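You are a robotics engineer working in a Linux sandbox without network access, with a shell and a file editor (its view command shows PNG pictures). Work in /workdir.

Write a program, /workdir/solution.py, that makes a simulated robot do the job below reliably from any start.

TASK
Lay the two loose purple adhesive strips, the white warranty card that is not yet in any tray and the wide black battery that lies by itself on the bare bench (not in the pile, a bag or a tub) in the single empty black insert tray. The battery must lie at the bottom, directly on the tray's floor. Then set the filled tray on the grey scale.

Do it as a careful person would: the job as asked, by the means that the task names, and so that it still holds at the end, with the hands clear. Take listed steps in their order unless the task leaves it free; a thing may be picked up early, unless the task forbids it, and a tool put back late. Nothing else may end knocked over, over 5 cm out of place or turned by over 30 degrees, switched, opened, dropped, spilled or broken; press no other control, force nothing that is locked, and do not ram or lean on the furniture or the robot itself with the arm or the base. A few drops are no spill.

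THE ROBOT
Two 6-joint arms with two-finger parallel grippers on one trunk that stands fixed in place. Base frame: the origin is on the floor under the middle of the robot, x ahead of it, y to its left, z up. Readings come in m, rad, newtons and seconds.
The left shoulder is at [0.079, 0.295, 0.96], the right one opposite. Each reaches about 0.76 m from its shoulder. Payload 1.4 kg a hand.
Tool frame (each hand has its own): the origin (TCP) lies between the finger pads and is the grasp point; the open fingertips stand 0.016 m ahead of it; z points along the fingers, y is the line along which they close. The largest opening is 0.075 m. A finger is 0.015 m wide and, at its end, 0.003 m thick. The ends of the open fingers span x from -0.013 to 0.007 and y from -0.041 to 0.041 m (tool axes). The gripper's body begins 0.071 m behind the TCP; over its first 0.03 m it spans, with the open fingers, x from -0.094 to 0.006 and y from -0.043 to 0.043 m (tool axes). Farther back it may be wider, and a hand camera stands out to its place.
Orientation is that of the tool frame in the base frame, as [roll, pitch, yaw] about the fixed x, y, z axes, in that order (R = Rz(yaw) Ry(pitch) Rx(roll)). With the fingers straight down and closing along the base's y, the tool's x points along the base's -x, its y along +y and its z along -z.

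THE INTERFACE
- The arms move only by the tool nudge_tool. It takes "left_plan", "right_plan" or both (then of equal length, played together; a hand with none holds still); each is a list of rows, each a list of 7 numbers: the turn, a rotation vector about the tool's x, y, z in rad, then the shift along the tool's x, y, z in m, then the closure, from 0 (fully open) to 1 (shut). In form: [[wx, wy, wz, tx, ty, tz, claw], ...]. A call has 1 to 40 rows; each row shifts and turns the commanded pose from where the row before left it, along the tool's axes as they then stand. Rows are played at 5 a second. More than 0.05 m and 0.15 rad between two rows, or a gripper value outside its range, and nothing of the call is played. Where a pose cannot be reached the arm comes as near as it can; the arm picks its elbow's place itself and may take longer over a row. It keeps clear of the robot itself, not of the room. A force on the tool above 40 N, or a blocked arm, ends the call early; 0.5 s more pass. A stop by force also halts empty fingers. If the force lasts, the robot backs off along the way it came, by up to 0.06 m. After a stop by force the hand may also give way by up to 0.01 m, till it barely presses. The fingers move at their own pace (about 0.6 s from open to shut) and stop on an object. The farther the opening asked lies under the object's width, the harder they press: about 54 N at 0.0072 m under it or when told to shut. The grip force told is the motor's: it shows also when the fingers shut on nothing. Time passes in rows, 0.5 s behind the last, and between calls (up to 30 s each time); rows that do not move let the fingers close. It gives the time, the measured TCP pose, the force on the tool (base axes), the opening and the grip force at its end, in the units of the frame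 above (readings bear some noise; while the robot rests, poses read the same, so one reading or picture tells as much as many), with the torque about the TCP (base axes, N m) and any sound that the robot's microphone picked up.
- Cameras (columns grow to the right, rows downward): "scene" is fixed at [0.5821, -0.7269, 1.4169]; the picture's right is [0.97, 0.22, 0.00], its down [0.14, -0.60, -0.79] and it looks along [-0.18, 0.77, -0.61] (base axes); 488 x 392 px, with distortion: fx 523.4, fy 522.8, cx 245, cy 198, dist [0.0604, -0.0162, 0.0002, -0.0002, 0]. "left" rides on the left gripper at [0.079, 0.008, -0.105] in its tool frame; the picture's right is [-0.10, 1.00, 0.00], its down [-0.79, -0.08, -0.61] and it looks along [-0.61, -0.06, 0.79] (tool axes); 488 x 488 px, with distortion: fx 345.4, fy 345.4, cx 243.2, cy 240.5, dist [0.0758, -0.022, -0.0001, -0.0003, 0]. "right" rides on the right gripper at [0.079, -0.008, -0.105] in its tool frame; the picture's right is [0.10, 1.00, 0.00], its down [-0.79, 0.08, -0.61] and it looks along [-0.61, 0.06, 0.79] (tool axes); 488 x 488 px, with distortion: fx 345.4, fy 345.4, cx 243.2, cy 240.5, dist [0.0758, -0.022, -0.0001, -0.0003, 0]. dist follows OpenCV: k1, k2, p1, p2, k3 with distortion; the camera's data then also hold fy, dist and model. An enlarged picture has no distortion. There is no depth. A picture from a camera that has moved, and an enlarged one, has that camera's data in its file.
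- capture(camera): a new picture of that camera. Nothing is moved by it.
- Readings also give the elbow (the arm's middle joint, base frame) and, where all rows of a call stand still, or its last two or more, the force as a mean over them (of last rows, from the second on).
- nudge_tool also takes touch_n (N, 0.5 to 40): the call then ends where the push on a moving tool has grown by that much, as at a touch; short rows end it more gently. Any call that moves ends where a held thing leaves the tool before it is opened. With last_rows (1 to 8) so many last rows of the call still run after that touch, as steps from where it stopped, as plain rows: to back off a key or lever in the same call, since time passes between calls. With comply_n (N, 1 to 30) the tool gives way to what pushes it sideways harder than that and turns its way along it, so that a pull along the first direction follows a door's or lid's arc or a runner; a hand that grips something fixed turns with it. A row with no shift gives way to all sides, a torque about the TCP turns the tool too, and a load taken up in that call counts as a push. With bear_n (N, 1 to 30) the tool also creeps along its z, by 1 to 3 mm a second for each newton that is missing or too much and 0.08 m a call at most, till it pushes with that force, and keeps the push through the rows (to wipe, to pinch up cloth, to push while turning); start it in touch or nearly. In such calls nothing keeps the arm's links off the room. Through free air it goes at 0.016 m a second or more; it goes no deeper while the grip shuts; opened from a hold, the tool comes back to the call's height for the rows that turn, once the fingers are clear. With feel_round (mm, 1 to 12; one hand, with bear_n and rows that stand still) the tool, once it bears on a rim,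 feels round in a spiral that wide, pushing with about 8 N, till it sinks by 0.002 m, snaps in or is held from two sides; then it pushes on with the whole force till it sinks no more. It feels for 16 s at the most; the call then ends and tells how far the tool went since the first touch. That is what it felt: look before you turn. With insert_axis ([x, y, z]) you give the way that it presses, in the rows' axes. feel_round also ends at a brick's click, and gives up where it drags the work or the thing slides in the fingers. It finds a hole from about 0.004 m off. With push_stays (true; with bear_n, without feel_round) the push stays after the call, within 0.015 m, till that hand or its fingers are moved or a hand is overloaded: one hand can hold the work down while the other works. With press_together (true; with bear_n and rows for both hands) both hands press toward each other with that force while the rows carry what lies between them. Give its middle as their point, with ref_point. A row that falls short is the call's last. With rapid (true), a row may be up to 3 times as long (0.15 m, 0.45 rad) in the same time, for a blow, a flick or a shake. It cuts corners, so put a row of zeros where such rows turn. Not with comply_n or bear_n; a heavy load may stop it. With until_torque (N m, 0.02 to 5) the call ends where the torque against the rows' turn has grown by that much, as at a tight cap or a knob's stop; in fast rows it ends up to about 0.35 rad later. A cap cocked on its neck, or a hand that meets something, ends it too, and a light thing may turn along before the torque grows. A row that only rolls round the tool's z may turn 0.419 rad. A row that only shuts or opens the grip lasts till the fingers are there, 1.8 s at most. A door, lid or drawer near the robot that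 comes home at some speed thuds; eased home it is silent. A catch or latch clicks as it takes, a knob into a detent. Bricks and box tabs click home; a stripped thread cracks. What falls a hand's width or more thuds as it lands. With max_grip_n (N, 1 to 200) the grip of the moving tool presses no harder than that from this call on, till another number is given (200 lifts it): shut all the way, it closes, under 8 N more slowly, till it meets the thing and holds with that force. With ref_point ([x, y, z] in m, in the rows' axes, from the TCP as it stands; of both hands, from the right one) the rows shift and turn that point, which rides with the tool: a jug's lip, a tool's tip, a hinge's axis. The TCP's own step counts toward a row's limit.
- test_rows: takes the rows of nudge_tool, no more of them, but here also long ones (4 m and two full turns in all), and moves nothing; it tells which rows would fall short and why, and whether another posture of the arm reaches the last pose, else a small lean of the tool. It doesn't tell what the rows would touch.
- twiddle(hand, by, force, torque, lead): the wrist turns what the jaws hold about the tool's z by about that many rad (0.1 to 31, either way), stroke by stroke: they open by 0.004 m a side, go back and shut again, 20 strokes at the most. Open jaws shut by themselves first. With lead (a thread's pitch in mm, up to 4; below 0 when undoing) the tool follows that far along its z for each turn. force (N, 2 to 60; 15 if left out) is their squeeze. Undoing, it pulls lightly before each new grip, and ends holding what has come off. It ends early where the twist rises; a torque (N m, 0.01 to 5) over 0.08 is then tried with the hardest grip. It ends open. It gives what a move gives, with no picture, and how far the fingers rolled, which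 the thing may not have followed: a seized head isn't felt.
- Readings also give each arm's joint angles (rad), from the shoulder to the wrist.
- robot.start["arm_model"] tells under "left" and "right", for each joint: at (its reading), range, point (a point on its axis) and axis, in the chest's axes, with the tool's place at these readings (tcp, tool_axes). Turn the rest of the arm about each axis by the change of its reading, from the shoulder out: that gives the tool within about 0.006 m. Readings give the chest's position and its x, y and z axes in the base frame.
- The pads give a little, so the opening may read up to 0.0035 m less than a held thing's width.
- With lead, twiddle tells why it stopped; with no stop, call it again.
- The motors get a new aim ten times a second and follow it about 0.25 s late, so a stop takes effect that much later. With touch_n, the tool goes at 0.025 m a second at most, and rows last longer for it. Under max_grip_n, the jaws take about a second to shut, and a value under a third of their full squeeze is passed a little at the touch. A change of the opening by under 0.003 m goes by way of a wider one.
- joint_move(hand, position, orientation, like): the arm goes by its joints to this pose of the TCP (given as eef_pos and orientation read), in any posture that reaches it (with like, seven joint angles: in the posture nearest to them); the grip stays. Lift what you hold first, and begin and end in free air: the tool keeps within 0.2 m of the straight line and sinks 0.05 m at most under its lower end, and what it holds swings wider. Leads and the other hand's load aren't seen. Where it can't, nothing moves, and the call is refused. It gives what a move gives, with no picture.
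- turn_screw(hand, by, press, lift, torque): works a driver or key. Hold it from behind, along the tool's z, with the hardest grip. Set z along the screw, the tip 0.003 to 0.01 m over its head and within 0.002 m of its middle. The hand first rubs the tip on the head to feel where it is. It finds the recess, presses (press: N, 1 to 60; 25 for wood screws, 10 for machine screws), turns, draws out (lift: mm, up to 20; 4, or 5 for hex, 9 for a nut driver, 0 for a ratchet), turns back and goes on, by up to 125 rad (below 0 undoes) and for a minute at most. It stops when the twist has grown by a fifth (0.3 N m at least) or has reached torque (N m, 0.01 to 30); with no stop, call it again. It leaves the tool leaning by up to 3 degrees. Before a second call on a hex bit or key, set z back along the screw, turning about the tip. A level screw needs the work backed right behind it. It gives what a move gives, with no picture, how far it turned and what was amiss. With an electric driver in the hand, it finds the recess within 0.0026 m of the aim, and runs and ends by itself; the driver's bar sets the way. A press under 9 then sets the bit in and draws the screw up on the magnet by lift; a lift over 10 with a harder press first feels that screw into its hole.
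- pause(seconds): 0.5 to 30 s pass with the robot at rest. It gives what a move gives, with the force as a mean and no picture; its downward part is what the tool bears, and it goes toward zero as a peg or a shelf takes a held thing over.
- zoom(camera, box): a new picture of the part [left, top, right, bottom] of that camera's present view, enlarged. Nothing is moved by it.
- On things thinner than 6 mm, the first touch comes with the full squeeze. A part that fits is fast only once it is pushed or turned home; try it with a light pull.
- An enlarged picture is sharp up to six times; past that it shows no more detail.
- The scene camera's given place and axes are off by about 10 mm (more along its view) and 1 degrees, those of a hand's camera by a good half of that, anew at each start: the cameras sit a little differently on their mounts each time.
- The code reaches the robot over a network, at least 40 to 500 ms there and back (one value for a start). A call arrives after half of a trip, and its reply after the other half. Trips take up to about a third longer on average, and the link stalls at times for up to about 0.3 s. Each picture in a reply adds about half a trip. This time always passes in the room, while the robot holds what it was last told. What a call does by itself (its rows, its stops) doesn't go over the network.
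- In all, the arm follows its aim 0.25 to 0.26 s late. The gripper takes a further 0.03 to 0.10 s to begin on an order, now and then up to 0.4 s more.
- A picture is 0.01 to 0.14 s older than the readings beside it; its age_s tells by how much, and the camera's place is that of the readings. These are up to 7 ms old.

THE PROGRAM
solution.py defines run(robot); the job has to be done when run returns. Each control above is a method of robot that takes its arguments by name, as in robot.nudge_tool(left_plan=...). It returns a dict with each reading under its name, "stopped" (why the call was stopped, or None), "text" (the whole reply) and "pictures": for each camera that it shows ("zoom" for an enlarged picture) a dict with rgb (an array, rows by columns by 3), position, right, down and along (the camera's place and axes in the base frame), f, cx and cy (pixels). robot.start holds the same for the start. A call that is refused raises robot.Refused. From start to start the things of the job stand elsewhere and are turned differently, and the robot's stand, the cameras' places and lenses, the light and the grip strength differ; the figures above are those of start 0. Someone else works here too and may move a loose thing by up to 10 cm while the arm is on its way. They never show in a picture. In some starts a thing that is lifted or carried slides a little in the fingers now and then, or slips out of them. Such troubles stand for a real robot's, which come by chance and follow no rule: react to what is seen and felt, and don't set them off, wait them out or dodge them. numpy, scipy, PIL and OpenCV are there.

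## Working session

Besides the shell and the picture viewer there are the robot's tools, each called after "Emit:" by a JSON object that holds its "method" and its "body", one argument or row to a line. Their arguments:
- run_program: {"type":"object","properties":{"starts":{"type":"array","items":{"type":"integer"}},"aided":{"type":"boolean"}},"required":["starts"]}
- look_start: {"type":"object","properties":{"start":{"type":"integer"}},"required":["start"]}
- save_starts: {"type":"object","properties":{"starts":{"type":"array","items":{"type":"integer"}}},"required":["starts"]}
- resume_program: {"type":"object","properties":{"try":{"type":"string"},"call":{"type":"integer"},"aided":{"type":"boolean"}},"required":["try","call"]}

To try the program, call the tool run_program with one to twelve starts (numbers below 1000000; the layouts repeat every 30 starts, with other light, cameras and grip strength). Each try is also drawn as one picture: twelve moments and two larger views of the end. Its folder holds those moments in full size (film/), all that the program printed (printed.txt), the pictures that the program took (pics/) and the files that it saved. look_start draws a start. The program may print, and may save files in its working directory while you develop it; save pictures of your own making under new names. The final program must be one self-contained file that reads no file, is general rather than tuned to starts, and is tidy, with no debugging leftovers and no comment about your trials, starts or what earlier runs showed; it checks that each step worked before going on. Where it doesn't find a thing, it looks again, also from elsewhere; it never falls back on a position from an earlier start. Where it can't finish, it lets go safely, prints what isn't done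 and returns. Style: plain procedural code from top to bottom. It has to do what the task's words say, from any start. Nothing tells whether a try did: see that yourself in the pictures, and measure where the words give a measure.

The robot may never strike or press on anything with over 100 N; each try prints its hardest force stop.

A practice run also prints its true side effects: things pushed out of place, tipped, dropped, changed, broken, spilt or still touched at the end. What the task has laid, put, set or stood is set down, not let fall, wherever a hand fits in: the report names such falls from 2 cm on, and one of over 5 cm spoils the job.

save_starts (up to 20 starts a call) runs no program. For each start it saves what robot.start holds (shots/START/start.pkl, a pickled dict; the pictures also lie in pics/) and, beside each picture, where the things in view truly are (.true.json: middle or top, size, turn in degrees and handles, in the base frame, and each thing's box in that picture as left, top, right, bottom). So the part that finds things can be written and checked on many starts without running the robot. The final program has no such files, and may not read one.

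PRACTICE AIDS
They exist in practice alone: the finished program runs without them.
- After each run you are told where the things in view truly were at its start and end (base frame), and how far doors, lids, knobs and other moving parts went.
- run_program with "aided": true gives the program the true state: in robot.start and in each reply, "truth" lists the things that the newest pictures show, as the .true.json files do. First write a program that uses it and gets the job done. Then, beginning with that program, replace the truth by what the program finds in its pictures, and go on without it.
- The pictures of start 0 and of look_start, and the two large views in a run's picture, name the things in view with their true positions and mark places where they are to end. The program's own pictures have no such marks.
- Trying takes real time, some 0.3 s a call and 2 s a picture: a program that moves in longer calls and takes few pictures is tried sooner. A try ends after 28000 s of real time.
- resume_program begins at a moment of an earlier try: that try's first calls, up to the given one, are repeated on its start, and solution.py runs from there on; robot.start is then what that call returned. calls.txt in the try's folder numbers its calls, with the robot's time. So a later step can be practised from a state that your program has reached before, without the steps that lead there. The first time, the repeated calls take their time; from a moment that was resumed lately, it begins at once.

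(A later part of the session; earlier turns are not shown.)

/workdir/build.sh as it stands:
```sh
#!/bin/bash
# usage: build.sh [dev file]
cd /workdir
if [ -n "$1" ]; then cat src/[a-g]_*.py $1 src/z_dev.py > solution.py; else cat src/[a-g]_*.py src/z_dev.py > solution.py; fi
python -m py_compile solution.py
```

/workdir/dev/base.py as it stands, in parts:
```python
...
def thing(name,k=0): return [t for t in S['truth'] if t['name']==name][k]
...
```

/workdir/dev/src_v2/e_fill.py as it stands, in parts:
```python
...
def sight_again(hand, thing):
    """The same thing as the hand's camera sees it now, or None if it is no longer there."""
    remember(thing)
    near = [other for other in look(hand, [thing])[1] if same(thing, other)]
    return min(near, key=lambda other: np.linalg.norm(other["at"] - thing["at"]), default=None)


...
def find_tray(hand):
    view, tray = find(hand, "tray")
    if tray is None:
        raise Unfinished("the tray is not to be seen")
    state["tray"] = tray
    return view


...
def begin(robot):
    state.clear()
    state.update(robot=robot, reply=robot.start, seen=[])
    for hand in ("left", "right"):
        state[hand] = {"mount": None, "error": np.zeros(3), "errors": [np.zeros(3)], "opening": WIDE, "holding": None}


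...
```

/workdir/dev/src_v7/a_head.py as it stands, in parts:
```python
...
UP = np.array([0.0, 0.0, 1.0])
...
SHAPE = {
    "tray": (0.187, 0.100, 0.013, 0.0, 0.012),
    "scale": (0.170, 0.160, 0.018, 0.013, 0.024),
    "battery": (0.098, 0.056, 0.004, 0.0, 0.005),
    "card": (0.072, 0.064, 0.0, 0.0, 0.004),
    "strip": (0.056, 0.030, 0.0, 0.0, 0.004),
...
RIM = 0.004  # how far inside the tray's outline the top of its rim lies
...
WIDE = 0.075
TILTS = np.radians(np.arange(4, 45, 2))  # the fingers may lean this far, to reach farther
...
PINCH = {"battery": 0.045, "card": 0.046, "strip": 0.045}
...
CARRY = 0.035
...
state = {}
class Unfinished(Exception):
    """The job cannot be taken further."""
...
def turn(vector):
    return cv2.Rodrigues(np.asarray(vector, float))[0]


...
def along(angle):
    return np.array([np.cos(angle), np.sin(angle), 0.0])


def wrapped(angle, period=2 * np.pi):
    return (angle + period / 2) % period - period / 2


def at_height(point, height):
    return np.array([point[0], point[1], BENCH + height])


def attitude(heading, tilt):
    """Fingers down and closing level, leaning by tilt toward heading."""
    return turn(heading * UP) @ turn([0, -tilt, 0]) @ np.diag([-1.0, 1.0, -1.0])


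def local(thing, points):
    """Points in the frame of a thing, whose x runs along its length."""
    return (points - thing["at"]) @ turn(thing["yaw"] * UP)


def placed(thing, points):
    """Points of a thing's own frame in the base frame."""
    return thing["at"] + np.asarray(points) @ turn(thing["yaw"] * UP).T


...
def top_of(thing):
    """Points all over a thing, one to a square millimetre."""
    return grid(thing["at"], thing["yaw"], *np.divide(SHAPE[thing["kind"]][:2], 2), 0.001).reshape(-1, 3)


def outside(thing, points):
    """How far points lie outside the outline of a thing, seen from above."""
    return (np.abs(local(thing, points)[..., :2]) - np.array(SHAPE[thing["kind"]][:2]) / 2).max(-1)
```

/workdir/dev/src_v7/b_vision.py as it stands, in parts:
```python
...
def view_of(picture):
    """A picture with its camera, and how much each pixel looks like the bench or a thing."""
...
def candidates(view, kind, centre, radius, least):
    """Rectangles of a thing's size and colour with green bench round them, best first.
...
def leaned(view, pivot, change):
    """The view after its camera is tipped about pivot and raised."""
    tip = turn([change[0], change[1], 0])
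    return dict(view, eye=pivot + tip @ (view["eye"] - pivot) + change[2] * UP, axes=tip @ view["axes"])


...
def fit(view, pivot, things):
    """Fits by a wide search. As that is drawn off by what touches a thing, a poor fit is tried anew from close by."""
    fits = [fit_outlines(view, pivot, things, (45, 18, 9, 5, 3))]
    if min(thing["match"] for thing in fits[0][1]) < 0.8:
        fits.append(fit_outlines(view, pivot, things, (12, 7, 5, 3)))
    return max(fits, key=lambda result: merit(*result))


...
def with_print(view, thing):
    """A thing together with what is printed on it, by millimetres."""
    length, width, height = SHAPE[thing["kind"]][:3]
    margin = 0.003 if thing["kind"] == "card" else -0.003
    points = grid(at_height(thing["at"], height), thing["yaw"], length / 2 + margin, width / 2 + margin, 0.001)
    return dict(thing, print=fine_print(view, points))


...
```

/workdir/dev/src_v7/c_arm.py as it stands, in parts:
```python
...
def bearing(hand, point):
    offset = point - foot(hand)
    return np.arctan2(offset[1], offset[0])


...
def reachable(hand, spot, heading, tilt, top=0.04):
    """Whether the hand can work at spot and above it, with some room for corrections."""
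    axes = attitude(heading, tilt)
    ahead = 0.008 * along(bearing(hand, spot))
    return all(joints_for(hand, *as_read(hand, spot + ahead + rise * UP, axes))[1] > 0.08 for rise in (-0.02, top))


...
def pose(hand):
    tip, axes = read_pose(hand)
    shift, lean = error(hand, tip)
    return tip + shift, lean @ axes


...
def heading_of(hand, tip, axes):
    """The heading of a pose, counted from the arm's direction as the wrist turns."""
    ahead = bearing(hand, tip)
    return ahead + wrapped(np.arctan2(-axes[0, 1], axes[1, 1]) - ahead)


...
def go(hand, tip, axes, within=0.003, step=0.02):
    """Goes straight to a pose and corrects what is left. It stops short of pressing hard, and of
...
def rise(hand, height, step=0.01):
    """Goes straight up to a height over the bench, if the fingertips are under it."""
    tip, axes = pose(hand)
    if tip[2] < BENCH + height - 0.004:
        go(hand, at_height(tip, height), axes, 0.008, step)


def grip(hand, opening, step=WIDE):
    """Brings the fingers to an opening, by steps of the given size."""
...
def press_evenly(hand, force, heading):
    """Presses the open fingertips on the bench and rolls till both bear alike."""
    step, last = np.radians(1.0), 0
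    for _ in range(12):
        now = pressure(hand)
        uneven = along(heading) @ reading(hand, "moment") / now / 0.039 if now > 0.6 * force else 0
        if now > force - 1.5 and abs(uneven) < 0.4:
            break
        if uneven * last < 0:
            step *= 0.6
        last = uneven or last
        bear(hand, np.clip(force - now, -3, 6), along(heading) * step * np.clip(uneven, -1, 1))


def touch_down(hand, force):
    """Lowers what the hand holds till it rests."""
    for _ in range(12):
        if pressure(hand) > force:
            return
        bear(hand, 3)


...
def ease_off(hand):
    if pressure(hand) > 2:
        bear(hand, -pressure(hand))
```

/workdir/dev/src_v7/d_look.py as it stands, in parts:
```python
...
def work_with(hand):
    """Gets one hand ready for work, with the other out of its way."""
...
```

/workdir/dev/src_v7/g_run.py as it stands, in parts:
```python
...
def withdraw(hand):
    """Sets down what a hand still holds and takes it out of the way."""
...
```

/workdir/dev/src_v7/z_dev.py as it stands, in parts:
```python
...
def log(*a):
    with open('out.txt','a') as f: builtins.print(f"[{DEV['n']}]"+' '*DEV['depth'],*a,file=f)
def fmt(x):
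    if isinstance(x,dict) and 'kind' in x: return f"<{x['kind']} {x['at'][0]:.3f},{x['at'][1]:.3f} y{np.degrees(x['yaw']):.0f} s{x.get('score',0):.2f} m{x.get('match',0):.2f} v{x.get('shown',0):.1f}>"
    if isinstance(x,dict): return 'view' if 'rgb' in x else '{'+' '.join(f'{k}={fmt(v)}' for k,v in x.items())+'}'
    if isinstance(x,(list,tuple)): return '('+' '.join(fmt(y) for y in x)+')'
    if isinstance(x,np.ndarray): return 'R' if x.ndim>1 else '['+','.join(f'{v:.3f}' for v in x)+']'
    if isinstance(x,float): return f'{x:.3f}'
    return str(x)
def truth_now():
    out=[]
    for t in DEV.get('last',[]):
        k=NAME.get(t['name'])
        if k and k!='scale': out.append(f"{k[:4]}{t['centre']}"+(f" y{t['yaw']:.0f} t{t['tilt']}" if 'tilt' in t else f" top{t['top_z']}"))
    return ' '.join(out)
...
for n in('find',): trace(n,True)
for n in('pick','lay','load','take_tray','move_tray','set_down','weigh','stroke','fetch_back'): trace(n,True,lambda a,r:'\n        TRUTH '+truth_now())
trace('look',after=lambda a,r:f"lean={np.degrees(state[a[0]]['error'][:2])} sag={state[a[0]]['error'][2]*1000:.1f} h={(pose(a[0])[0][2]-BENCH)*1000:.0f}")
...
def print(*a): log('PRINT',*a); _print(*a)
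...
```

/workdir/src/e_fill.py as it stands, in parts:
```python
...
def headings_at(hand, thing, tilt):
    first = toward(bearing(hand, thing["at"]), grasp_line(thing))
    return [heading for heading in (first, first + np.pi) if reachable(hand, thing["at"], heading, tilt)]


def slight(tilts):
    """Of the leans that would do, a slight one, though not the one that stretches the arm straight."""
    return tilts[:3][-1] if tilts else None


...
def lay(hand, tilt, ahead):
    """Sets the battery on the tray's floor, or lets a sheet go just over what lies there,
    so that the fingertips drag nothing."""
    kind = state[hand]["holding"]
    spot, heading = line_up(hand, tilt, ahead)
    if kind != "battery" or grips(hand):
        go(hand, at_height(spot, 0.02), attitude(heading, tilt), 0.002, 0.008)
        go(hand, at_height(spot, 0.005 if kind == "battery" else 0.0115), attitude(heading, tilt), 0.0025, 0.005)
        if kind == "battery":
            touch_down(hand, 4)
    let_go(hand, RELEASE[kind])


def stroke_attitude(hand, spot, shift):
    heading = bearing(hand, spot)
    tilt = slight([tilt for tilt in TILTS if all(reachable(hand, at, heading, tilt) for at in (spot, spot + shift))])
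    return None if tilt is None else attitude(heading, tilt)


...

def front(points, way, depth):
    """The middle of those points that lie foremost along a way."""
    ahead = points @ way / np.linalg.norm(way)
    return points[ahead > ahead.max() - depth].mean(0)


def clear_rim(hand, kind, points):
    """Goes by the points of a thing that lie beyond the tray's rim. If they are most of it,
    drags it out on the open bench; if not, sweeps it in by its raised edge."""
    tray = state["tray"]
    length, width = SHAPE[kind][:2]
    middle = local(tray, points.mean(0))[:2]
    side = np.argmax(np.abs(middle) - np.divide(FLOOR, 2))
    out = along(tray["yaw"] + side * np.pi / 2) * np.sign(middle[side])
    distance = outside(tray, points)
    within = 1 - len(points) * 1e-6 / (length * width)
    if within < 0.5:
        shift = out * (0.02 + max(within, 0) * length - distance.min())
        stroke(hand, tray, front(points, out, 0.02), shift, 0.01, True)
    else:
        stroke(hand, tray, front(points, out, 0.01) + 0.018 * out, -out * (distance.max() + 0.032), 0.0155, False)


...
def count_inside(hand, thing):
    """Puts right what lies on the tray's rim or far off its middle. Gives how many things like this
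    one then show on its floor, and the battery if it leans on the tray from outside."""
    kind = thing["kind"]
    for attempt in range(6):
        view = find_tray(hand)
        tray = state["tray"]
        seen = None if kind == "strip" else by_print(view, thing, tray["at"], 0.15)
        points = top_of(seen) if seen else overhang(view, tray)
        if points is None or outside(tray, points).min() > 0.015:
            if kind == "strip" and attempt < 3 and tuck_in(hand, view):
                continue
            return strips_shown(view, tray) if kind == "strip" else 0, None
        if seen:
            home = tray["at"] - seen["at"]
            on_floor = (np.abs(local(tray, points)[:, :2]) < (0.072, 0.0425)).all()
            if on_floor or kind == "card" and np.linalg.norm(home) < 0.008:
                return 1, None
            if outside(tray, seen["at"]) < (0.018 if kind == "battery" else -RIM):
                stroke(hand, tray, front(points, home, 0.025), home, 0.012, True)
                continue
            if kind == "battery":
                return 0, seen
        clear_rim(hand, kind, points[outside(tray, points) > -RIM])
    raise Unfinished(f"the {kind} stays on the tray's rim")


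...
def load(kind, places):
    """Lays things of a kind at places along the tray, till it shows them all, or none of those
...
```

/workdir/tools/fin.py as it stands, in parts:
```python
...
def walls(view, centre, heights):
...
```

View /workdir/view/m.png

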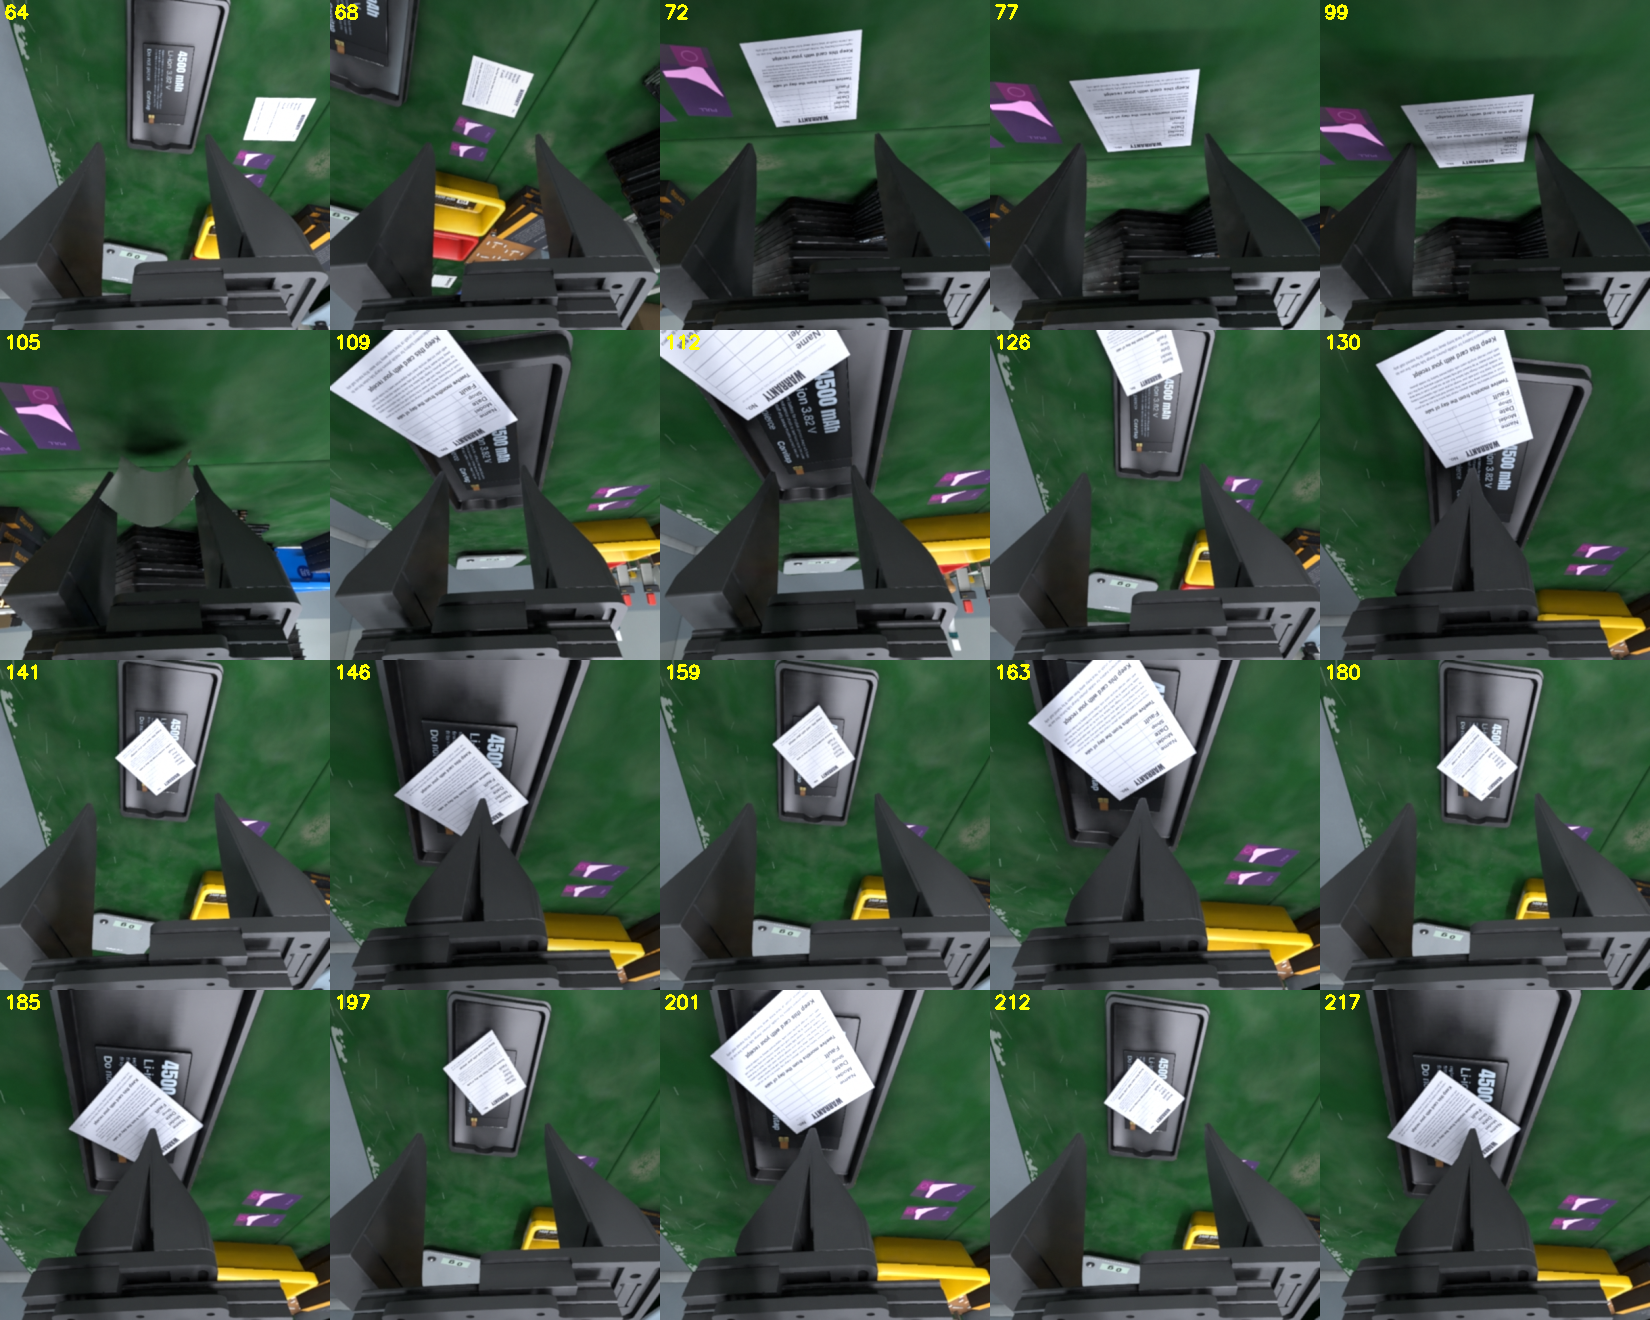

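```bash
cd /workdir; ls dev/*.py | tr '\n' ' '; echo; cat dev/x12.py; echo ------; cat dev/x14.py; echo ------; cat dev/x23.py; echo -----; cat dev/x26.py; cat tools/log.sh; cat tools/mix.py
```

```text
dev/aid.py dev/base.py dev/e1.py dev/e2.py dev/e3.py dev/e4.py dev/vis0.py dev/x1.py dev/x10.py dev/x11.py dev/x12.py dev/x13.py dev/x14.py dev/x15.py dev/x16.py dev/x17.py dev/x18.py dev/x19.py dev/x2.py dev/x20.py dev/x21.py dev/x22.py dev/x23.py dev/x24.py dev/x25.py dev/x26.py dev/x27.py dev/x3.py dev/x4.py dev/x5.py dev/x6.py dev/x7.py dev/x8.py dev/x9.py 

# injected drops
import os
PLANS={0:{'battery':(0.065,0.004),'card':(0.0,0.03),'strip':(0.02,0.028),'tray':0.55},
       1:{'battery':(0.11,0.006),'card':(0.0,0.05),'strip':(0.03,0.036),'tray':0.4},
       2:{'battery':(0.085,0.008),'card':(0.01,0.036),'strip':(0.0,0.022),'tray':0.7},
       3:{'battery':(0.043,0.0),'card':(0.0,0.02),'strip':(0.04,0.05),'tray':0.15}}
INJ={}
def plan_now():
    if not INJ:
        d=os.getcwd(); k=int(d.split('start')[-1]) if 'start' in d else int(state['robot'].start['left_eef_pos'][0]*1e4)
        INJ.update(PLANS[k%4]); INJ['x']=1
    return INJ
_line_up=line_up
def line_up(hand,tilt,ahead):
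    kind=state[hand]['holding']
    if kind in plan_now():
        a,b=INJ.pop(kind); heading=headings_at(hand,state['tray'],tilt)[0]
        go(hand,at_height(state['tray']['at']+a*along(heading)+b*along(heading+np.pi/2),CARRY),attitude(heading,tilt),0.005)
        grip(hand,WIDE if kind=='battery' else 0.068,0.006); grip(hand,PINCH[kind]); log('INJECT',kind)
    return _line_up(hand,tilt,ahead)
_carry=carry
def carry(hand,plan,tubs,err):
    if 'tray' in plan_now():
        f=INJ.pop('tray'); side,heading,tilt,goal,last=plan
        via=turning_place(hand,state['tray']['at'],goal,tubs)
        if _carry(hand,(side,heading,tilt,via+f*(goal-via),last),tubs,err):
            grip(hand,STRADDLE); grip(hand,0); log('INJECT tray')
        return False
    return _carry(hand,plan,tubs,err)
------

# injected drops
import os
PLANS={0:{'battery':(0.065,0.004),'card':(0.0,0.03),'strip':(0.02,0.028),'tray':0.55},
       1:{'battery':(0.11,0.006),'card':(0.0,0.05),'strip':(0.03,0.036),'tray':0.4},
       2:{'battery':(0.085,0.008),'card':(0.01,0.036),'strip':(0.0,0.022),'tray':0.7},
       3:{'battery':(0.043,0.0),'card':(0.0,0.02),'strip':(0.04,0.05),'tray':0.15}}
PLANS[0]={'battery':(0.137,0.004),'tray':0.55}
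PLANS[2]={'battery':(0.12,0.004),'tray':0.7}
PLANS[1]={'battery':(0.11,0.006),'card':(0.0,0.05),'strip':(0.03,0.036),'tray':0.4}
PLANS[3]={'card':(0.01,0.06),'strip':(0.04,0.05),'tray':0.15}
INJ={}
def plan_now():
    if not INJ:
        d=os.getcwd(); k=int(d.split('start')[-1]) if 'start' in d else int(state['robot'].start['left_eef_pos'][0]*1e4)
        INJ.update(PLANS[k%4]); INJ['x']=1
    return INJ
_line_up=line_up
def line_up(hand,tilt,ahead):
    kind=state[hand]['holding']
    if kind in plan_now():
        a,b=INJ.pop(kind); heading=headings_at(hand,state['tray'],tilt)[0]
        go(hand,at_height(state['tray']['at']+a*along(heading)+b*along(heading+np.pi/2),CARRY),attitude(heading,tilt),0.005)
        grip(hand,WIDE if kind=='battery' else 0.068,0.006); grip(hand,PINCH[kind]); log('INJECT',kind)
    return _line_up(hand,tilt,ahead)
_carry=carry
def carry(hand,plan,tubs,err):
    if 'tray' in plan_now():
        f=INJ.pop('tray'); side,heading,tilt,goal,last=plan
        via=turning_place(hand,state['tray']['at'],goal,tubs)
        if _carry(hand,(side,heading,tilt,via+f*(goal-via),last),tubs,err):
            grip(hand,STRADDLE); grip(hand,0); log('INJECT tray')
        return False
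    return _carry(hand,plan,tubs,err)
------
def strips():
    return ' '.join(f"{t['centre']} top{t['top_z']} {t['own_corners']}" for t in DEV.get('last',[]) if t['name']=='adhesive strip' and t['centre'][0]>0.45)
def run(robot):
    begin(robot); hand='left'; state[hand]['opening']=0.045
    now=float(reading(hand,'opening')); opening=0.045
    widths = np.linspace(now, opening, int(abs(opening - now) / 0.001) + 2)[1:]
    for a,b in ((0,19),(19,21),(21,23),(23,25),(25,27),(27,30)):
        send(hand, [[0] * 6 + [claw(width)] for width in widths[a:b]])
        hand_view(hand); log(f"{widths[b-1]:.4f} t{state['reply']['time_s']}",hs(hand),strips())
-----
RUN,N='056_start57',182
_tilt_for=tilt_for; ONCE=[1]
def tilt_for(*a):
    if ONCE: return ONCE.pop() and None
    return _tilt_for(*a)
def run(robot):
    import pickle
    begin(robot)
    L=pickle.load(open(f'/workdir/runs/{RUN}/log.pkl','rb')); l=[x for x in L if x['n']==N][0]
    hand='left'
    state[hand]=dict(l['hand']); state['seen']=list(l['seen']); state['working']=hand; state['tray']=l['tray']
    load('strip',[0.017])
#!/bin/bash
# compact log: log.sh RUN from to
awk -v a=${2:-0} -v b=${3:-9999} '{ if (match($0,/^\[[0-9]+\]/)) n=substr($0,2,RLENGTH-2)+0; if (n>=a && n<=b) print }' /workdir/runs/$1/out.txt | grep -v '^ *[~^]\+ *$' | grep -v '^  File\|^    [a-z]\|^$' | sed -e 's/(view //; s/(left[^)]*) = //; s/(right[^)]*) = //; s/ top0\.[0-9]*//g; s/0\.\([0-9][0-9][0-9]\)/.\1/g; s/, /,/g; s/  */ /g' | cut -c1-${4:-200}
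import sys,pickle,cv2,numpy as np
sys.path.insert(0,'/workdir/tools'); from sheet import sheet
sc=float(sys.argv[1]); ims=[]
for a in sys.argv[2:]:
    run,ns=a.split(':'); L={l['n']:l for l in pickle.load(open(f'/workdir/runs/{run}/log.pkl','rb'))}
    for n in ns.split(','):
        l=L[int(n)]; im=cv2.resize(cv2.imdecode(l['pic']['rgb'],1),None,fx=sc,fy=sc,interpolation=cv2.INTER_AREA); cv2.putText(im,f"{run[3:]} {n}",(4,14),0,0.5,(255,255,0),1); ims.append(im)
sheet(ims,min(len(ims),int(1500/(488*sc))),'/workdir/view/m.png')
```

```bash
cd /workdir; python - <<'E'
p='src/e_fill.py'; s=open(p).read()
old=s[s.index('def stroke_attitude'):s.index('def front(')]
new='''def stroke_attitude(hand, spot, shift, twist=0.0):
    heading = bearing(hand, spot) - twist / 2
    tilt = slight([tilt for tilt in TILTS
                   if reachable(hand, spot, heading, tilt) and reachable(hand, spot + shift, heading + twist, tilt)])
    return None if tilt is None else attitude(heading, tilt)


def stroke(hand, guide, spot, shift, height, pressed, twist=0.0):
    """Draws the shut fingertips along from a spot on or by a thing that serves as their
    guide: at a height, or pressed on what lies there, which then follows their twist too."""
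    axes = stroke_attitude(hand, spot, shift, twist)
    if axes is None:
        raise Unfinished(f"the {guide['kind']} is out of reach")
    grip(hand, 0)
    go(hand, at_height(spot, CARRY), axes, 0.005)
    spot = spot + (sight_again(hand, guide) or guide)["at"] - guide["at"]
    go(hand, at_height(spot, height), axes, 0.002, 0.006)
    if pressed:
        touch_down(hand, 3)
    go(hand, pose(hand)[0] + shift, turn(twist * UP) @ axes, 0.003, 0.005)
    ease_off(hand)
    rise(hand, 0.05)
    grip(hand, WIDE)


def square_up(hand, thing):
    """Slides a thing to the middle of the tray and turns it in line with the walls."""
    tray = state["tray"]
    twist = np.clip(wrapped(tray["yaw"] - thing["yaw"], np.pi / 2 if thing["kind"] == "card" else np.pi), -0.8, 0.8)
    room = np.r_[np.divide(SHAPE[thing["kind"]][:2], 2) - 0.012, 0]
    spot = placed(thing, np.clip(local(thing, tray["at"]), -room, room))
    stroke(hand, tray, spot, tray["at"] + turn(twist * UP) @ (spot - thing["at"]) - spot, 0.012, True, twist)


'''
s=s.replace(old,new)
old=s[s.index('            home = tray["at"] - seen["at"]\n'):s.index('            if kind == "battery":\n                return 0, seen')]
new='''            on_floor = (np.abs(local(tray, points)[:, :2]) < (0.072, 0.0425)).all()
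            if on_floor or kind == "card" and attempt > 2 and outside(tray, points).max() < 0:
                return 1, None
            if outside(tray, seen["at"]) < (0.018 if kind == "battery" else -RIM):
                square_up(hand, seen)
                continue
'''
s=s.replace(old,new)
open(p,'w').write(s)
E
cat runs/070_start87/pics/068_left.json | head -c 600; echo
cat > dev/x28.py <<'E'
import json
def card_now():
    for t in DEV.get('last',[]):
        if t['name']=='warranty card' and t['centre'][1]<0.4:
            c=np.array(t['own_corners']); d=c[2]-c[1]
            return f"card {t['centre']} yaw{np.degrees(np.arctan2(d[1],d[0])):.0f} z{list(c[:,2])}"
    return ''
def run(robot):
    begin(robot)
    pic=json.load(open('/workdir/runs/070_start87/pics/068_left.json')); pic['rgb']=cv2.imread('/workdir/runs/070_start87/pics/068_left.png')[...,::-1].copy()
    view=view_of(pic); c=np.array([0.55,0.16,0.76]); tip=view['eye']-0.12*UP
    things=candidates(view,'card',c,0.1,0.6)[:1]+candidates(view,'strip',c,0.2,0.55)[:2]
    change,fitted=fit(view,tip,things); log(fmt(fitted),change)
    card=with_print(leaned(view,tip,change),fitted[0])
    hand=work_with('left'); log(card_now())
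    count_inside(hand,card); log(card_now())
    for tw,sh in ((0.75,(0,0.008)),(-0.7,(0.01,-0.01)),(0.5,(-0.02,0.015)),(-0.4,(0,0.015))):
        tray=state['tray']
        stroke(hand,tray,tray['at'],placed(tray,[*sh,0])-tray['at'],0.012,True,tw)
        find_tray(hand); log('SCRAMBLED',tw,card_now())
        count_inside(hand,card); log('RESULT',card_now())
E
sed -i "s/'weigh','stroke','fetch_back'/'weigh','stroke','square_up','fetch_back'/" src/z_dev.py; ./build.sh dev/x28.py
```

```text
{"position": [0.4136, 0.2105, 1.0187], "right": [0.3657, 0.9307, 0.0006], "down": [0.6177, -0.2432, 0.7479], "along": [0.6962, -0.2731, -0.6638], "f": 345.4, "cx": 243.2, "cy": 240.5, "fy": 345.4, "dist": [0.0758, -0.022, -0.0001, -0.0003, 0], "model": "radial", "age_s": 0.044}
```

Emit:
{"method": "resume_program", "body": {
  "try": "070_start87",
  "call": 128,
  "aided": true
}}

```text
start 87: the program ran to its end; ended at 615 s after 158 calls; force stops 0; side effects: none; picture: runs/071_start87/film.png
truly, at the start (base frame, m): wide battery middle [0.552, -0.057, 0.762], turned -45.0 degrees; insert top [0.43, 0.079, 0.762], turned -45.0 degrees; adhesive strip middle [0.605, 0.11, 0.76], its own corners [[0.573, 0.104, 0.76], [0.592, 0.08, 0.76], [0.636, 0.116, 0.76], [0.617, 0.139, 0.76]], 100% lying open; adhesive strip middle [0.64, 0.081, 0.76], its own corners [[0.61, 0.07, 0.76], [0.633, 0.05, 0.76], [0.67, 0.093, 0.76], [0.647, 0.112, 0.76]], 100% lying open; warranty card middle [0.559, 0.163, 0.76], its own corners [[0.511, 0.156, 0.76], [0.56, 0.114, 0.76], [0.606, 0.17, 0.76], [0.557, 0.211, 0.76]], 100% lying open; insert tray middle [0.431, 0.078, 0.767], turned -45.0 degrees; check scale middle [0.719, -0.276, 0.769], turned -150.0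 degrees; check scale tare button middle [0.643, -0.249, 0.779], slid to -0.0 (shut 0.0, open 0.002); phone battery middle [0.637, 0.37, 0.821], turned -173.0 degrees
truly, at the end (base frame, m): wide battery middle [0.431, 0.075, 0.764], turned -42.0 degrees; insert top [0.43, 0.079, 0.762], turned -45.0 degrees; adhesive strip middle [0.605, 0.11, 0.76], its own corners [[0.573, 0.104, 0.76], [0.592, 0.08, 0.76], [0.636, 0.116, 0.76], [0.617, 0.139, 0.76]], 100% lying open; adhesive strip middle [0.64, 0.081, 0.76], its own corners [[0.61, 0.07, 0.76], [0.633, 0.05, 0.76], [0.67, 0.093, 0.76], [0.647, 0.112, 0.76]], 100% lying open; warranty card middle [0.434, 0.076, 0.767], its own corners [[0.435, 0.125, 0.766], [0.387, 0.082, 0.767], [0.434, 0.028, 0.766], [0.482, 0.07, 0.766]], 100% lying open; insert tray middle [0.431, 0.078, 0.767], turned -45.0 degrees; check scale middle [0.719, -0.276, 0.769], turned -150.0 degrees; phone battery middle [0.716, 0.027, 0.765], turned 45.0 degrees; returns tub middle [0.732, 0.011, 0.785], turned -45.0 degrees; phone battery middle [0.637, 0.37, 0.821], turned -173.0 degrees; phone battery middle [0.638, 0.366, 0.807], turned -165.0 degrees; phone battery middle [0.639, 0.37, 0.816], turned -170.0 degrees; phone battery middle [0.639, 0.369, 0.812], turned -169.0 degrees; phone battery middle [0.641, 0.363, 0.794], turned -156.0 degrees; phone battery middle [0.642, 0.367, 0.803], turned -164.0 degrees; phone battery middle [0.642, 0.361, 0.789], turned -157.0 degrees
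truly, parts that move: check scale tare button slides from 0 (shut) to 2 (open) mm: -0 at the start, -0 to -0 on the way, -0 at the end
```

```bash
cd /workdir; tools/log.sh 071_start87 0 999 170 | grep -v 'TRUTH\|< look\|find '
```

```text
[0] (<card .559,.156 y51 s0.99 m1.00 v1.0> <strip .607,.103 y41 s0.92 m0.91 v1.0> <strip .643,.076 y51 s0.90 m0.91 v1.0>) [ 0. -0. -0.]
[6] < learn_mount None ([.074,.015,-.121] R)
[8] card [.419,.083,.769] yaw-2 z[np.float64(.769),np.float64(.775),np.float64(.769),np.float64(.765)]
[10] < by_print ([.431,.074,.760] .150) = <card .420,.077 y0 s0.75 m1.00 v1.0> [.010,.005,.000]
[10] > square_up (left <card .420,.077 y0 s0.75 m1.00 v1.0>)
[10] > stroke (left <tray .431,.074 y137 s1.05 m0.92 v0.9> [.431,.074,.760] [.006,-.010,.000] .012 True -.756)
[17] < touch_down None tip=[.431,.076,.008] Fz=3.3 w=.0000 g=44
[24] < stroke = None 
[24] < square_up = None 
[26] < by_print ([.432,.076,.760] .150) = <card .434,.080 y322 s0.76 m1.00 v1.0> [.000,-.004,.000]
[26] < count_inside (1 None) 
[26] card [.433,.083,.766] yaw-40 z[np.float64(.766),np.float64(.766),np.float64(.766),np.float64(.766)]
[26] > stroke (left <tray .432,.076 y137 s1.07 m0.95 v1.0> [.432,.076,.760] [-.005,-.006,.000] .012 True .750)
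[35] < touch_down None tip=[.429,.070,.008] Fz=3.8 w=.0000 g=44
[41] < stroke = None 
[43] SCRAMBLED 0.75 card [.425,.076,.766] yaw-36 z[np.float64(.766),np.float64(.766),np.float64(.766),np.float64(.766)]
[45] < by_print ([.430,.074,.760] .150) = <card .425,.070 y326 s0.82 m1.00 v1.0> [.001,.006,.000]
[45] > square_up (left <card .425,.070 y326 s0.82 m1.00 v1.0>)
[45] > stroke (left <tray .430,.074 y137 s1.06 m0.94 v0.8> [.430,.074,.760] [.006,.003,.000] .012 True -.163)
[52] < touch_down None tip=[.430,.076,.009] Fz=3.7 w=.0000 g=44
[59] < stroke = None 
[59] < square_up = None 
[61] < by_print ([.431,.074,.760] .150) = <card .431,.073 y316 s0.82 m1.00 v1.0> [-.001,.001,.000]
[61] < count_inside (1 None) 
[61] RESULT card [0.43,.078,.766] yaw-46 z[np.float64(.766),np.float64(.766),np.float64(.766),np.float64(.766)]
[61] > stroke (left <tray .431,.074 y137 s1.07 m0.94 v1.0> [.431,.074,.760] [-.000,.014,.000] .012 True -.700)
[73] < touch_down None tip=[.433,.074,.008] Fz=3.3 w=.0000 g=44
[80] < stroke = None 
[82] SCRAMBLED -0.7 card [.425,.097,.766] yaw-48 z[np.float64(.766),np.float64(.766),np.float64(.766),np.float64(.766)]
[84] < by_print ([.431,.075,.760] .150) = <card .426,.092 y314 s0.81 m1.00 v1.0> [.016,-.009,.000]
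[84] < count_inside (1 None) 
[84] RESULT card [.425,.097,.766] yaw-48 z[np.float64(.766),np.float64(.766),np.float64(.766),np.float64(.766)]
[84] > stroke (left <tray .431,.075 y137 s1.07 m0.95 v0.9> [.431,.075,.760] [.004,-.025,.000] .012 True .500)
[90] < touch_down None tip=[.428,.074,.009] Fz=3.6 w=.0002 g=44
[96] < stroke = None 
[98] SCRAMBLED 0.5 card [.426,.071,.766] yaw-41 z[np.float64(.766),np.float64(.766),np.float64(.766),np.float64(.766)]
[100] < by_print ([.432,.076,.760] .150) = <card .428,.068 y320 s0.78 m1.00 v1.0> [-.003,.009,.000]
[100] > square_up (left <card .428,.068 y320 s0.78 m1.00 v1.0>)
[100] > stroke (left <tray .432,.076 y137 s1.06 m0.95 v1.0> [.432,.076,.760] [.004,.009,.000] .012 True -.052)
[107] < touch_down None tip=[.429,.077,.009] Fz=4.1 w=.0000 g=40
[113] < stroke = None 
[113] < square_up = None 
[115] < by_print ([.431,.075,.760] .150) = <card .428,.073 y322 s0.79 m1.00 v1.0> [.001,.003,.000]
[115] < count_inside (1 None) 
[115] RESULT card [.427,.078,.766] yaw-41 z[np.float64(.766),np.float64(.766),np.float64(.766),np.float64(.766)]
[115] > stroke (left <tray .431,.075 y137 s1.07 m0.95 v0.9> [.431,.075,.760] [-.010,-.011,.000] .012 True -.400)
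[127] < touch_down None tip=[.431,.076,.009] Fz=4.2 w=.0000 g=43
[134] < stroke = None 
[138] SCRAMBLED -0.4 card [.405,.075,.771] yaw-44 z[np.float64(.766),np.float64(.775),np.float64(.773),np.float64(.766)]
[140] < by_print ([.431,.076,.760] .150) = <card .406,.071 y320 s0.72 m1.00 v1.0> [.015,.021,.000]
[140] > square_up (left <card .406,.071 y320 s0.72 m1.00 v1.0>)
[140] > stroke (left <tray .431,.076 y137 s1.06 m0.82 v0.9> [.431,.076,.760] [.025,.004,.000] .012 True -.053)
[148] < touch_down None tip=[.429,.076,.009] Fz=5.1 w=.0000 g=44
[155] < stroke = None 
[155] < square_up = None 
[157] < by_print ([.431,.074,.760] .150) = <card .435,.072 y312 s0.77 m1.00 v1.0> [-.005,-.002,.000]
[157] < count_inside (1 None) 
[157] RESULT card [.434,.076,.767] yaw-49 z[np.float64(.766),np.float64(.767),np.float64(.766),np.float64(.766)]
[157] END cpu 37 batt[.431,.075,.764] y-42 t0 stri[.605,0.11,0.76] stri[0.64,.081,0.76] card[.434,.076,.767] tray[.431,.078,.767] y-45 t0
```

```bash
cd /workdir; python - <<'E'
p='src/e_fill.py'; s=open(p).read()
old=s[s.index('def stroke_attitude'):s.index('def front(')]
new='''def stroke_attitude(hand, spot, shift, twist=0.0):
    heading = bearing(hand, spot) - twist / 2
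    tilt = slight([tilt for tilt in TILTS
                   if reachable(hand, spot, heading, tilt) and reachable(hand, spot + shift, heading + twist, tilt)])
    return None if tilt is None else attitude(heading, tilt)


def stroke(hand, guide, spot, shift, height, pressed, twist=0.0):
    """Draws the fingertips along from a spot on or by a thing that serves as their guide: at a
    height, or pressed on what lies there. They are shut, unless they are to twist that as well."""
    axes = stroke_attitude(hand, spot, shift, twist)
    if axes is None:
        raise Unfinished(f"the {guide['kind']} is out of reach")
    grip(hand, 0.036 if twist else 0)
    go(hand, at_height(spot, CARRY), axes, 0.005)
    spot = spot + (sight_again(hand, guide) or guide)["at"] - guide["at"]
    go(hand, at_height(spot, height), axes, 0.002, 0.006)
    if pressed:
        touch_down(hand, 3)
    if twist:
        press_evenly(hand, 6, heading_of(hand, spot, axes))
        axes = turn(twist * UP) @ pose(hand)[1]
    go(hand, pose(hand)[0] + shift, axes, 0.003, 0.005)
    ease_off(hand)
    rise(hand, 0.05)
    grip(hand, WIDE)


def centre_in_tray(hand, thing):
    """Slides a thing to the middle of the tray. One that lies near there is turned in line with the walls too."""
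    tray = state["tray"]
    home = tray["at"] - thing["at"]
    twist = np.clip(wrapped(tray["yaw"] - thing["yaw"], np.pi / 2 if thing["kind"] == "card" else np.pi), -0.8, 0.8)
    if np.linalg.norm(home) < 0.02 and abs(twist) > 0.15:
        stroke(hand, tray, thing["at"], home, 0.012, True, twist)
    else:
        stroke(hand, tray, front(top_of(thing), home, 0.025), home, 0.012, True)


'''
s=s.replace(old,new)
# keep front ahead of its users
f=s[s.index('def front('):s.index('def clear_rim')]
s=s.replace(f,'').replace('def centre_in_tray',f+'def centre_in_tray')
s=s.replace('square_up(hand, seen)','centre_in_tray(hand, seen)').replace('outside(tray, points).max() < 0:','outside(tray, points).max() < 0.006:')
open(p,'w').write(s)
p='src/c_arm.py'; s=open(p).read()
s=s.replace('''    step, last = np.radians(1.0), 0
''','''    lever = state[hand]["opening"] / 2 + 0.0015
    step, last = np.radians(1.0), 0
''').replace('/ now / 0.039 if','/ now / lever if').replace('Presses the open fingertips on the bench and rolls','Presses the parted fingertips down and rolls')
open(p,'w').write(s)
E
sed -i "s/'square_up'/'centre_in_tray'/" src/z_dev.py; sed -i 's/z{list(c\[:,2\])}/z{c[:,2]*1000}/' dev/x28.py; ./build.sh dev/x28.py; grep -n lever src/c_arm.py
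```

```text
176:    lever = state[hand]["opening"] / 2 + 0.0015
180:        uneven = along(heading) @ reading(hand, "moment") / now / lever if now > 0.6 * force else 0
```

Emit:
{"method": "resume_program", "body": {
  "try": "070_start87",
  "call": 128,
  "aided": true
}}

```text
start 87: the program ran to its end; ended at 749 s after 227 calls; force stops 0; side effects: none; picture: runs/072_start87/film.png
truly, at the start (base frame, m): wide battery middle [0.552, -0.057, 0.762], turned -45.0 degrees; insert top [0.43, 0.079, 0.762], turned -45.0 degrees; adhesive strip middle [0.605, 0.11, 0.76], its own corners [[0.573, 0.104, 0.76], [0.592, 0.08, 0.76], [0.636, 0.116, 0.76], [0.617, 0.139, 0.76]], 100% lying open; adhesive strip middle [0.64, 0.081, 0.76], its own corners [[0.61, 0.07, 0.76], [0.633, 0.05, 0.76], [0.67, 0.093, 0.76], [0.647, 0.112, 0.76]], 100% lying open; warranty card middle [0.559, 0.163, 0.76], its own corners [[0.511, 0.156, 0.76], [0.56, 0.114, 0.76], [0.606, 0.17, 0.76], [0.557, 0.211, 0.76]], 100% lying open; insert tray middle [0.431, 0.078, 0.767], turned -45.0 degrees; check scale middle [0.719, -0.276, 0.769], turned -150.0 degrees; check scale tare button middle [0.643, -0.249, 0.779], slid to -0.0 (shut 0.0, open 0.002); phone battery middle [0.637, 0.37, 0.821], turned -173.0 degrees
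truly, at the end (base frame, m): wide battery middle [0.431, 0.074, 0.764], turned -43.0 degrees; insert top [0.431, 0.078, 0.762], turned -45.0 degrees; adhesive strip middle [0.605, 0.11, 0.76], its own corners [[0.573, 0.104, 0.76], [0.592, 0.08, 0.76], [0.636, 0.116, 0.76], [0.617, 0.139, 0.76]], 100% lying open; adhesive strip middle [0.64, 0.081, 0.76], its own corners [[0.61, 0.07, 0.76], [0.633, 0.05, 0.76], [0.67, 0.093, 0.76], [0.647, 0.112, 0.76]], 100% lying open; warranty card middle [0.429, 0.079, 0.768], its own corners [[0.425, 0.126, 0.764], [0.381, 0.081, 0.771], [0.432, 0.031, 0.767], [0.476, 0.076, 0.769]], 100% lying open; insert tray middle [0.432, 0.077, 0.767], turned -45.0 degrees; check scale middle [0.719, -0.276, 0.769], turned -150.0 degrees; phone battery middle [0.716, 0.027, 0.765], turned 45.0 degrees; returns tub middle [0.732, 0.011, 0.785], turned -45.0 degrees; phone battery middle [0.637, 0.37, 0.821], turned -173.0 degrees; phone battery middle [0.638, 0.366, 0.807], turned -165.0 degrees; phone battery middle [0.639, 0.37, 0.816], turned -170.0 degrees; phone battery middle [0.639, 0.369, 0.812], turned -169.0 degrees; phone battery middle [0.641, 0.363, 0.794], turned -156.0 degrees; phone battery middle [0.642, 0.367, 0.803], turned -164.0 degrees; phone battery middle [0.642, 0.361, 0.789], turned -157.0 degrees
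truly, parts that move: check scale tare button slides from 0 (shut) to 2 (open) mm: -0 at the start, -0 to -0 on the way, -0 at the end
```

```bash
cd /workdir; tools/log.sh 072_start87 0 999 170 | grep -v 'TRUTH\|< look\|find \|= None'
```

```text
[0] (<card .559,.156 y51 s0.99 m1.00 v1.0> <strip .607,.103 y41 s0.92 m0.91 v1.0> <strip .643,.076 y51 s0.90 m0.91 v1.0>) [ 0. -0. -0.]
[6] < learn_mount None ([.074,.015,-.120] R)
[8] card [.419,.083,.769] yaw-2 z[769. 775. 769. 765.]
[10] < by_print ([.430,.074,.760] .150) = <card .417,.079 y0 s0.73 m1.00 v1.0> [.013,.005,.000]
[10] > centre_in_tray (left <card .417,.079 y0 s0.73 m1.00 v1.0>)
[10] > stroke (left <tray .430,.074 y137 s1.05 m0.92 v0.8> [.417,.079,.760] [.013,-.005,.000] .012 True -.756)
[19] < touch_down None tip=[.420,.080,.008] Fz=5.8 w=.0361 g=0
[19] < press_evenly None tip=[.420,.080,.008] Fz=5.8 w=.0361 g=0
[29] < by_print ([.432,.076,.760] .150) = <card .438,.079 y316 s0.72 m1.00 v1.0> [-.003,-.006,.000]
[29] < count_inside (1 None) 
[29] card [.439,.079,.766] yaw-44 z[766. 766. 766. 766.]
[29] > stroke (left <tray .432,.076 y137 s1.06 m0.94 v0.8> [.432,.076,.760] [-.005,-.006,.000] .012 True .750)
[40] < touch_down None tip=[.433,.071,.009] Fz=3.5 w=.0362 g=0
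[42] < press_evenly None tip=[.433,.071,.008] Fz=5.2 w=.0362 g=0
[51] SCRAMBLED 0.75 card [.441,.067,.766] yaw-26 z[766. 766. 766. 766.]
[53] < by_print ([.432,.074,.760] .150) = <card .442,.063 y336 s0.82 m1.00 v1.0> [-.015,.001,.000]
[53] > centre_in_tray (left <card .442,.063 y336 s0.82 m1.00 v1.0>)
[53] > stroke (left <tray .432,.074 y137 s1.05 m0.95 v0.8> [.442,.063,.760] [-.010,.011,.000] .012 True -.336)
[61] < touch_down None tip=[.445,.060,.010] Fz=3.1 w=.0358 g=0
[69] < press_evenly None tip=[.445,.060,.010] Fz=7.0 w=.0358 g=0
[77] < by_print ([.431,.073,.760] .150) = <card .429,.073 y322 s0.76 m1.00 v1.0> [.002,.001,.000]
[77] < count_inside (1 None) 
[77] RESULT card [.428,.078,.766] yaw-40 z[766. 766. 766. 766.]
[77] > stroke (left <tray .431,.073 y137 s1.06 m0.93 v0.9> [.431,.073,.760] [-.000,.014,.000] .012 True -.700)
[89] < touch_down None tip=[.434,.071,.009] Fz=4.2 w=.0359 g=0
[91] < press_evenly None tip=[.435,.072,.008] Fz=5.7 w=.0359 g=0
[102] SCRAMBLED -0.7 card [0.43,.089,.768] yaw-56 z[762. 772. 767. 770.]
[104] < by_print ([.432,.075,.760] .150) = <card .432,.085 y306 s0.77 m1.00 v1.0> [.007,-.006,.000]
[104] > centre_in_tray (left <card .432,.085 y306 s0.77 m1.00 v1.0>)
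[104] > stroke (left <tray .432,.075 y137 s1.06 m0.94 v0.9> [.432,.085,.760] [.001,-.009,.000] .012 True .185)
[113] < touch_down None tip=[.433,.082,.009] Fz=3.3 w=.0357 g=0
[115] < press_evenly None tip=[.433,.082,.008] Fz=5.2 w=.0357 g=0
[125] < by_print ([.431,.073,.760] .150) = <card .433,.073 y318 s0.77 m1.00 v1.0> [-.002,-.001,.000]
[125] < count_inside (1 None) 
[125] RESULT card [.433,.079,.768] yaw-45 z[762. 771. 767. 769.]
[125] > stroke (left <tray .431,.073 y137 s1.07 m0.94 v0.8> [.431,.073,.760] [.004,-.025,.000] .012 True .500)
[132] < touch_down None tip=[.433,.068,.010] Fz=4.8 w=.0358 g=0
[133] < press_evenly None tip=[.433,.068,.010] Fz=5.2 w=.0358 g=0
[142] SCRAMBLED 0.5 card [.434,.055,.771] yaw-23 z[767. 781. 770. 766.]
[144] < by_print ([.433,.076,.760] .150) = <card .438,.050 y342 s0.51 m1.00 v1.0> [-.021,.016,.000]
[144] > centre_in_tray (left <card .438,.050 y342 s0.51 m1.00 v1.0>)
[144] > stroke (left <tray .433,.076 y137 s1.04 m0.90 v0.9> [.428,.077,.760] [-.004,.026,.000] .012 True)
[153] < touch_down None tip=[.425,.076,.009] Fz=3.7 w=.0001 g=44
[164] < by_print ([.432,.073,.760] .150) = <card .424,.078 y348 s0.71 m1.00 v1.0> [.008,.002,.000]
[164] > centre_in_tray (left <card .424,.078 y348 s0.71 m1.00 v1.0>)
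[164] > stroke (left <tray .432,.073 y136 s1.06 m0.93 v0.8> [.424,.078,.760] [.007,-.005,.000] .012 True -.550)
[173] < touch_down None tip=[.429,.077,.010] Fz=5.8 w=.0360 g=0
[176] < press_evenly None tip=[.429,.077,.009] Fz=5.9 w=.0358 g=0
[185] < by_print ([.432,.075,.760] .150) = <card .438,.078 y314 s0.71 m1.00 v1.0> [-.002,-.006,.000]
[185] < count_inside (1 None) 
[185] RESULT card [.437,.081,.768] yaw-49 z[763. 772. 768. 769.]
[185] > stroke (left <tray .432,.075 y137 s1.07 m0.92 v0.9> [.432,.075,.760] [-.010,-.011,.000] .012 True -.400)
[196] < touch_down None tip=[.434,.071,.010] Fz=3.6 w=.0360 g=0
[198] < press_evenly None tip=[.434,.071,.010] Fz=5.1 w=.0359 g=0
[206] SCRAMBLED -0.4 card [0.42,.076,.768] yaw-49 z[767. 772. 766. 769.]
[208] < by_print ([.432,.074,.760] .150) = <card .422,.071 y314 s0.80 m1.00 v1.0> [.005,.010,.000]
[208] > centre_in_tray (left <card .422,.071 y314 s0.80 m1.00 v1.0>)
[208] > stroke (left <tray .432,.074 y137 s1.06 m0.96 v0.9> [.450,.074,.760] [.011,.003,.000] .012 True)
[218] < touch_down None tip=[.452,.070,.009] Fz=4.1 w=.0002 g=44
[226] < by_print ([.432,.073,.760] .150) = <card .429,.073 y318 s0.78 m1.00 v1.0> [.002,.001,.000]
[226] < count_inside (1 None) 
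[226] RESULT card [.429,.079,.768] yaw-44 z[764. 771. 767. 769.]
[226] END cpu 38 batt[.431,.074,.764] y-43 t0 stri[.605,0.11,0.76] stri[0.64,.081,0.76] card[.429,.079,.768] tray[.432,.077,.767] y-45 t0
```

```bash
cd /workdir; cat > dev/x29.py <<'E'

# injected askew drops
import os
PLANS=[{'card':(-0.05,-0.03,0.6)},{'card':(0.0,0.0,-0.75),'battery':(0.0,0.0,0.5)},{'card':(0.03,0.02,0.7)},
       {'card':(-0.02,0.03,-0.6),'battery':(0.02,0.015,-0.35)},{'card':(0.05,0.0,0.75)},{'card':(-0.07,0.0,-0.7),'battery':(-0.02,-0.01,0.7)},
       {'card':(0.0,-0.035,0.45)},{'card':(0.0,0.01,0.78),'battery':(0.0,0.02,0.2)}]
INJ={}
def plan_now():
    if not INJ:
        d=os.getcwd(); k=int(d.split('start')[-1]) if 'start' in d else int(state['robot'].start['left_eef_pos'][0]*1e4)
        INJ.update(PLANS[k%8]); INJ['x']=1
    return INJ
_line_up=line_up
def line_up(hand,tilt,ahead):
    kind=state[hand]['holding']
    if kind in plan_now():
        a,b,c=INJ.pop(kind); heading=headings_at(hand,state['tray'],tilt)[0]
        go(hand,at_height(state['tray']['at']+a*along(heading)+b*along(heading+np.pi/2),CARRY),attitude(heading+c,tilt),0.005)
        grip(hand,WIDE if kind=='battery' else 0.068,0.006); grip(hand,PINCH[kind]); log('INJECT',kind,a,b,c)
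    return _line_up(hand,tilt,ahead)
def card_now():
    for t in DEV.get('last',[]):
        if t['name']=='warranty card' and t['centre'][1]<0.4:
            c=np.array(t['own_corners']); d=c[2]-c[1]
            return f"card {t['centre']} yaw{np.degrees(np.arctan2(d[1],d[0])):.0f} z{c[:,2]*1000}"
    return ''
def run(robot):
    begin(robot)
    try:
        load('battery',[0]); log('RESULT',truth_now())
        load('card',[0]); log('RESULT',card_now())
    except Unfinished as e: print('Stopped',e)
    withdraw('left')
E
./build.sh dev/x29.py
```

```text
(no output)
```

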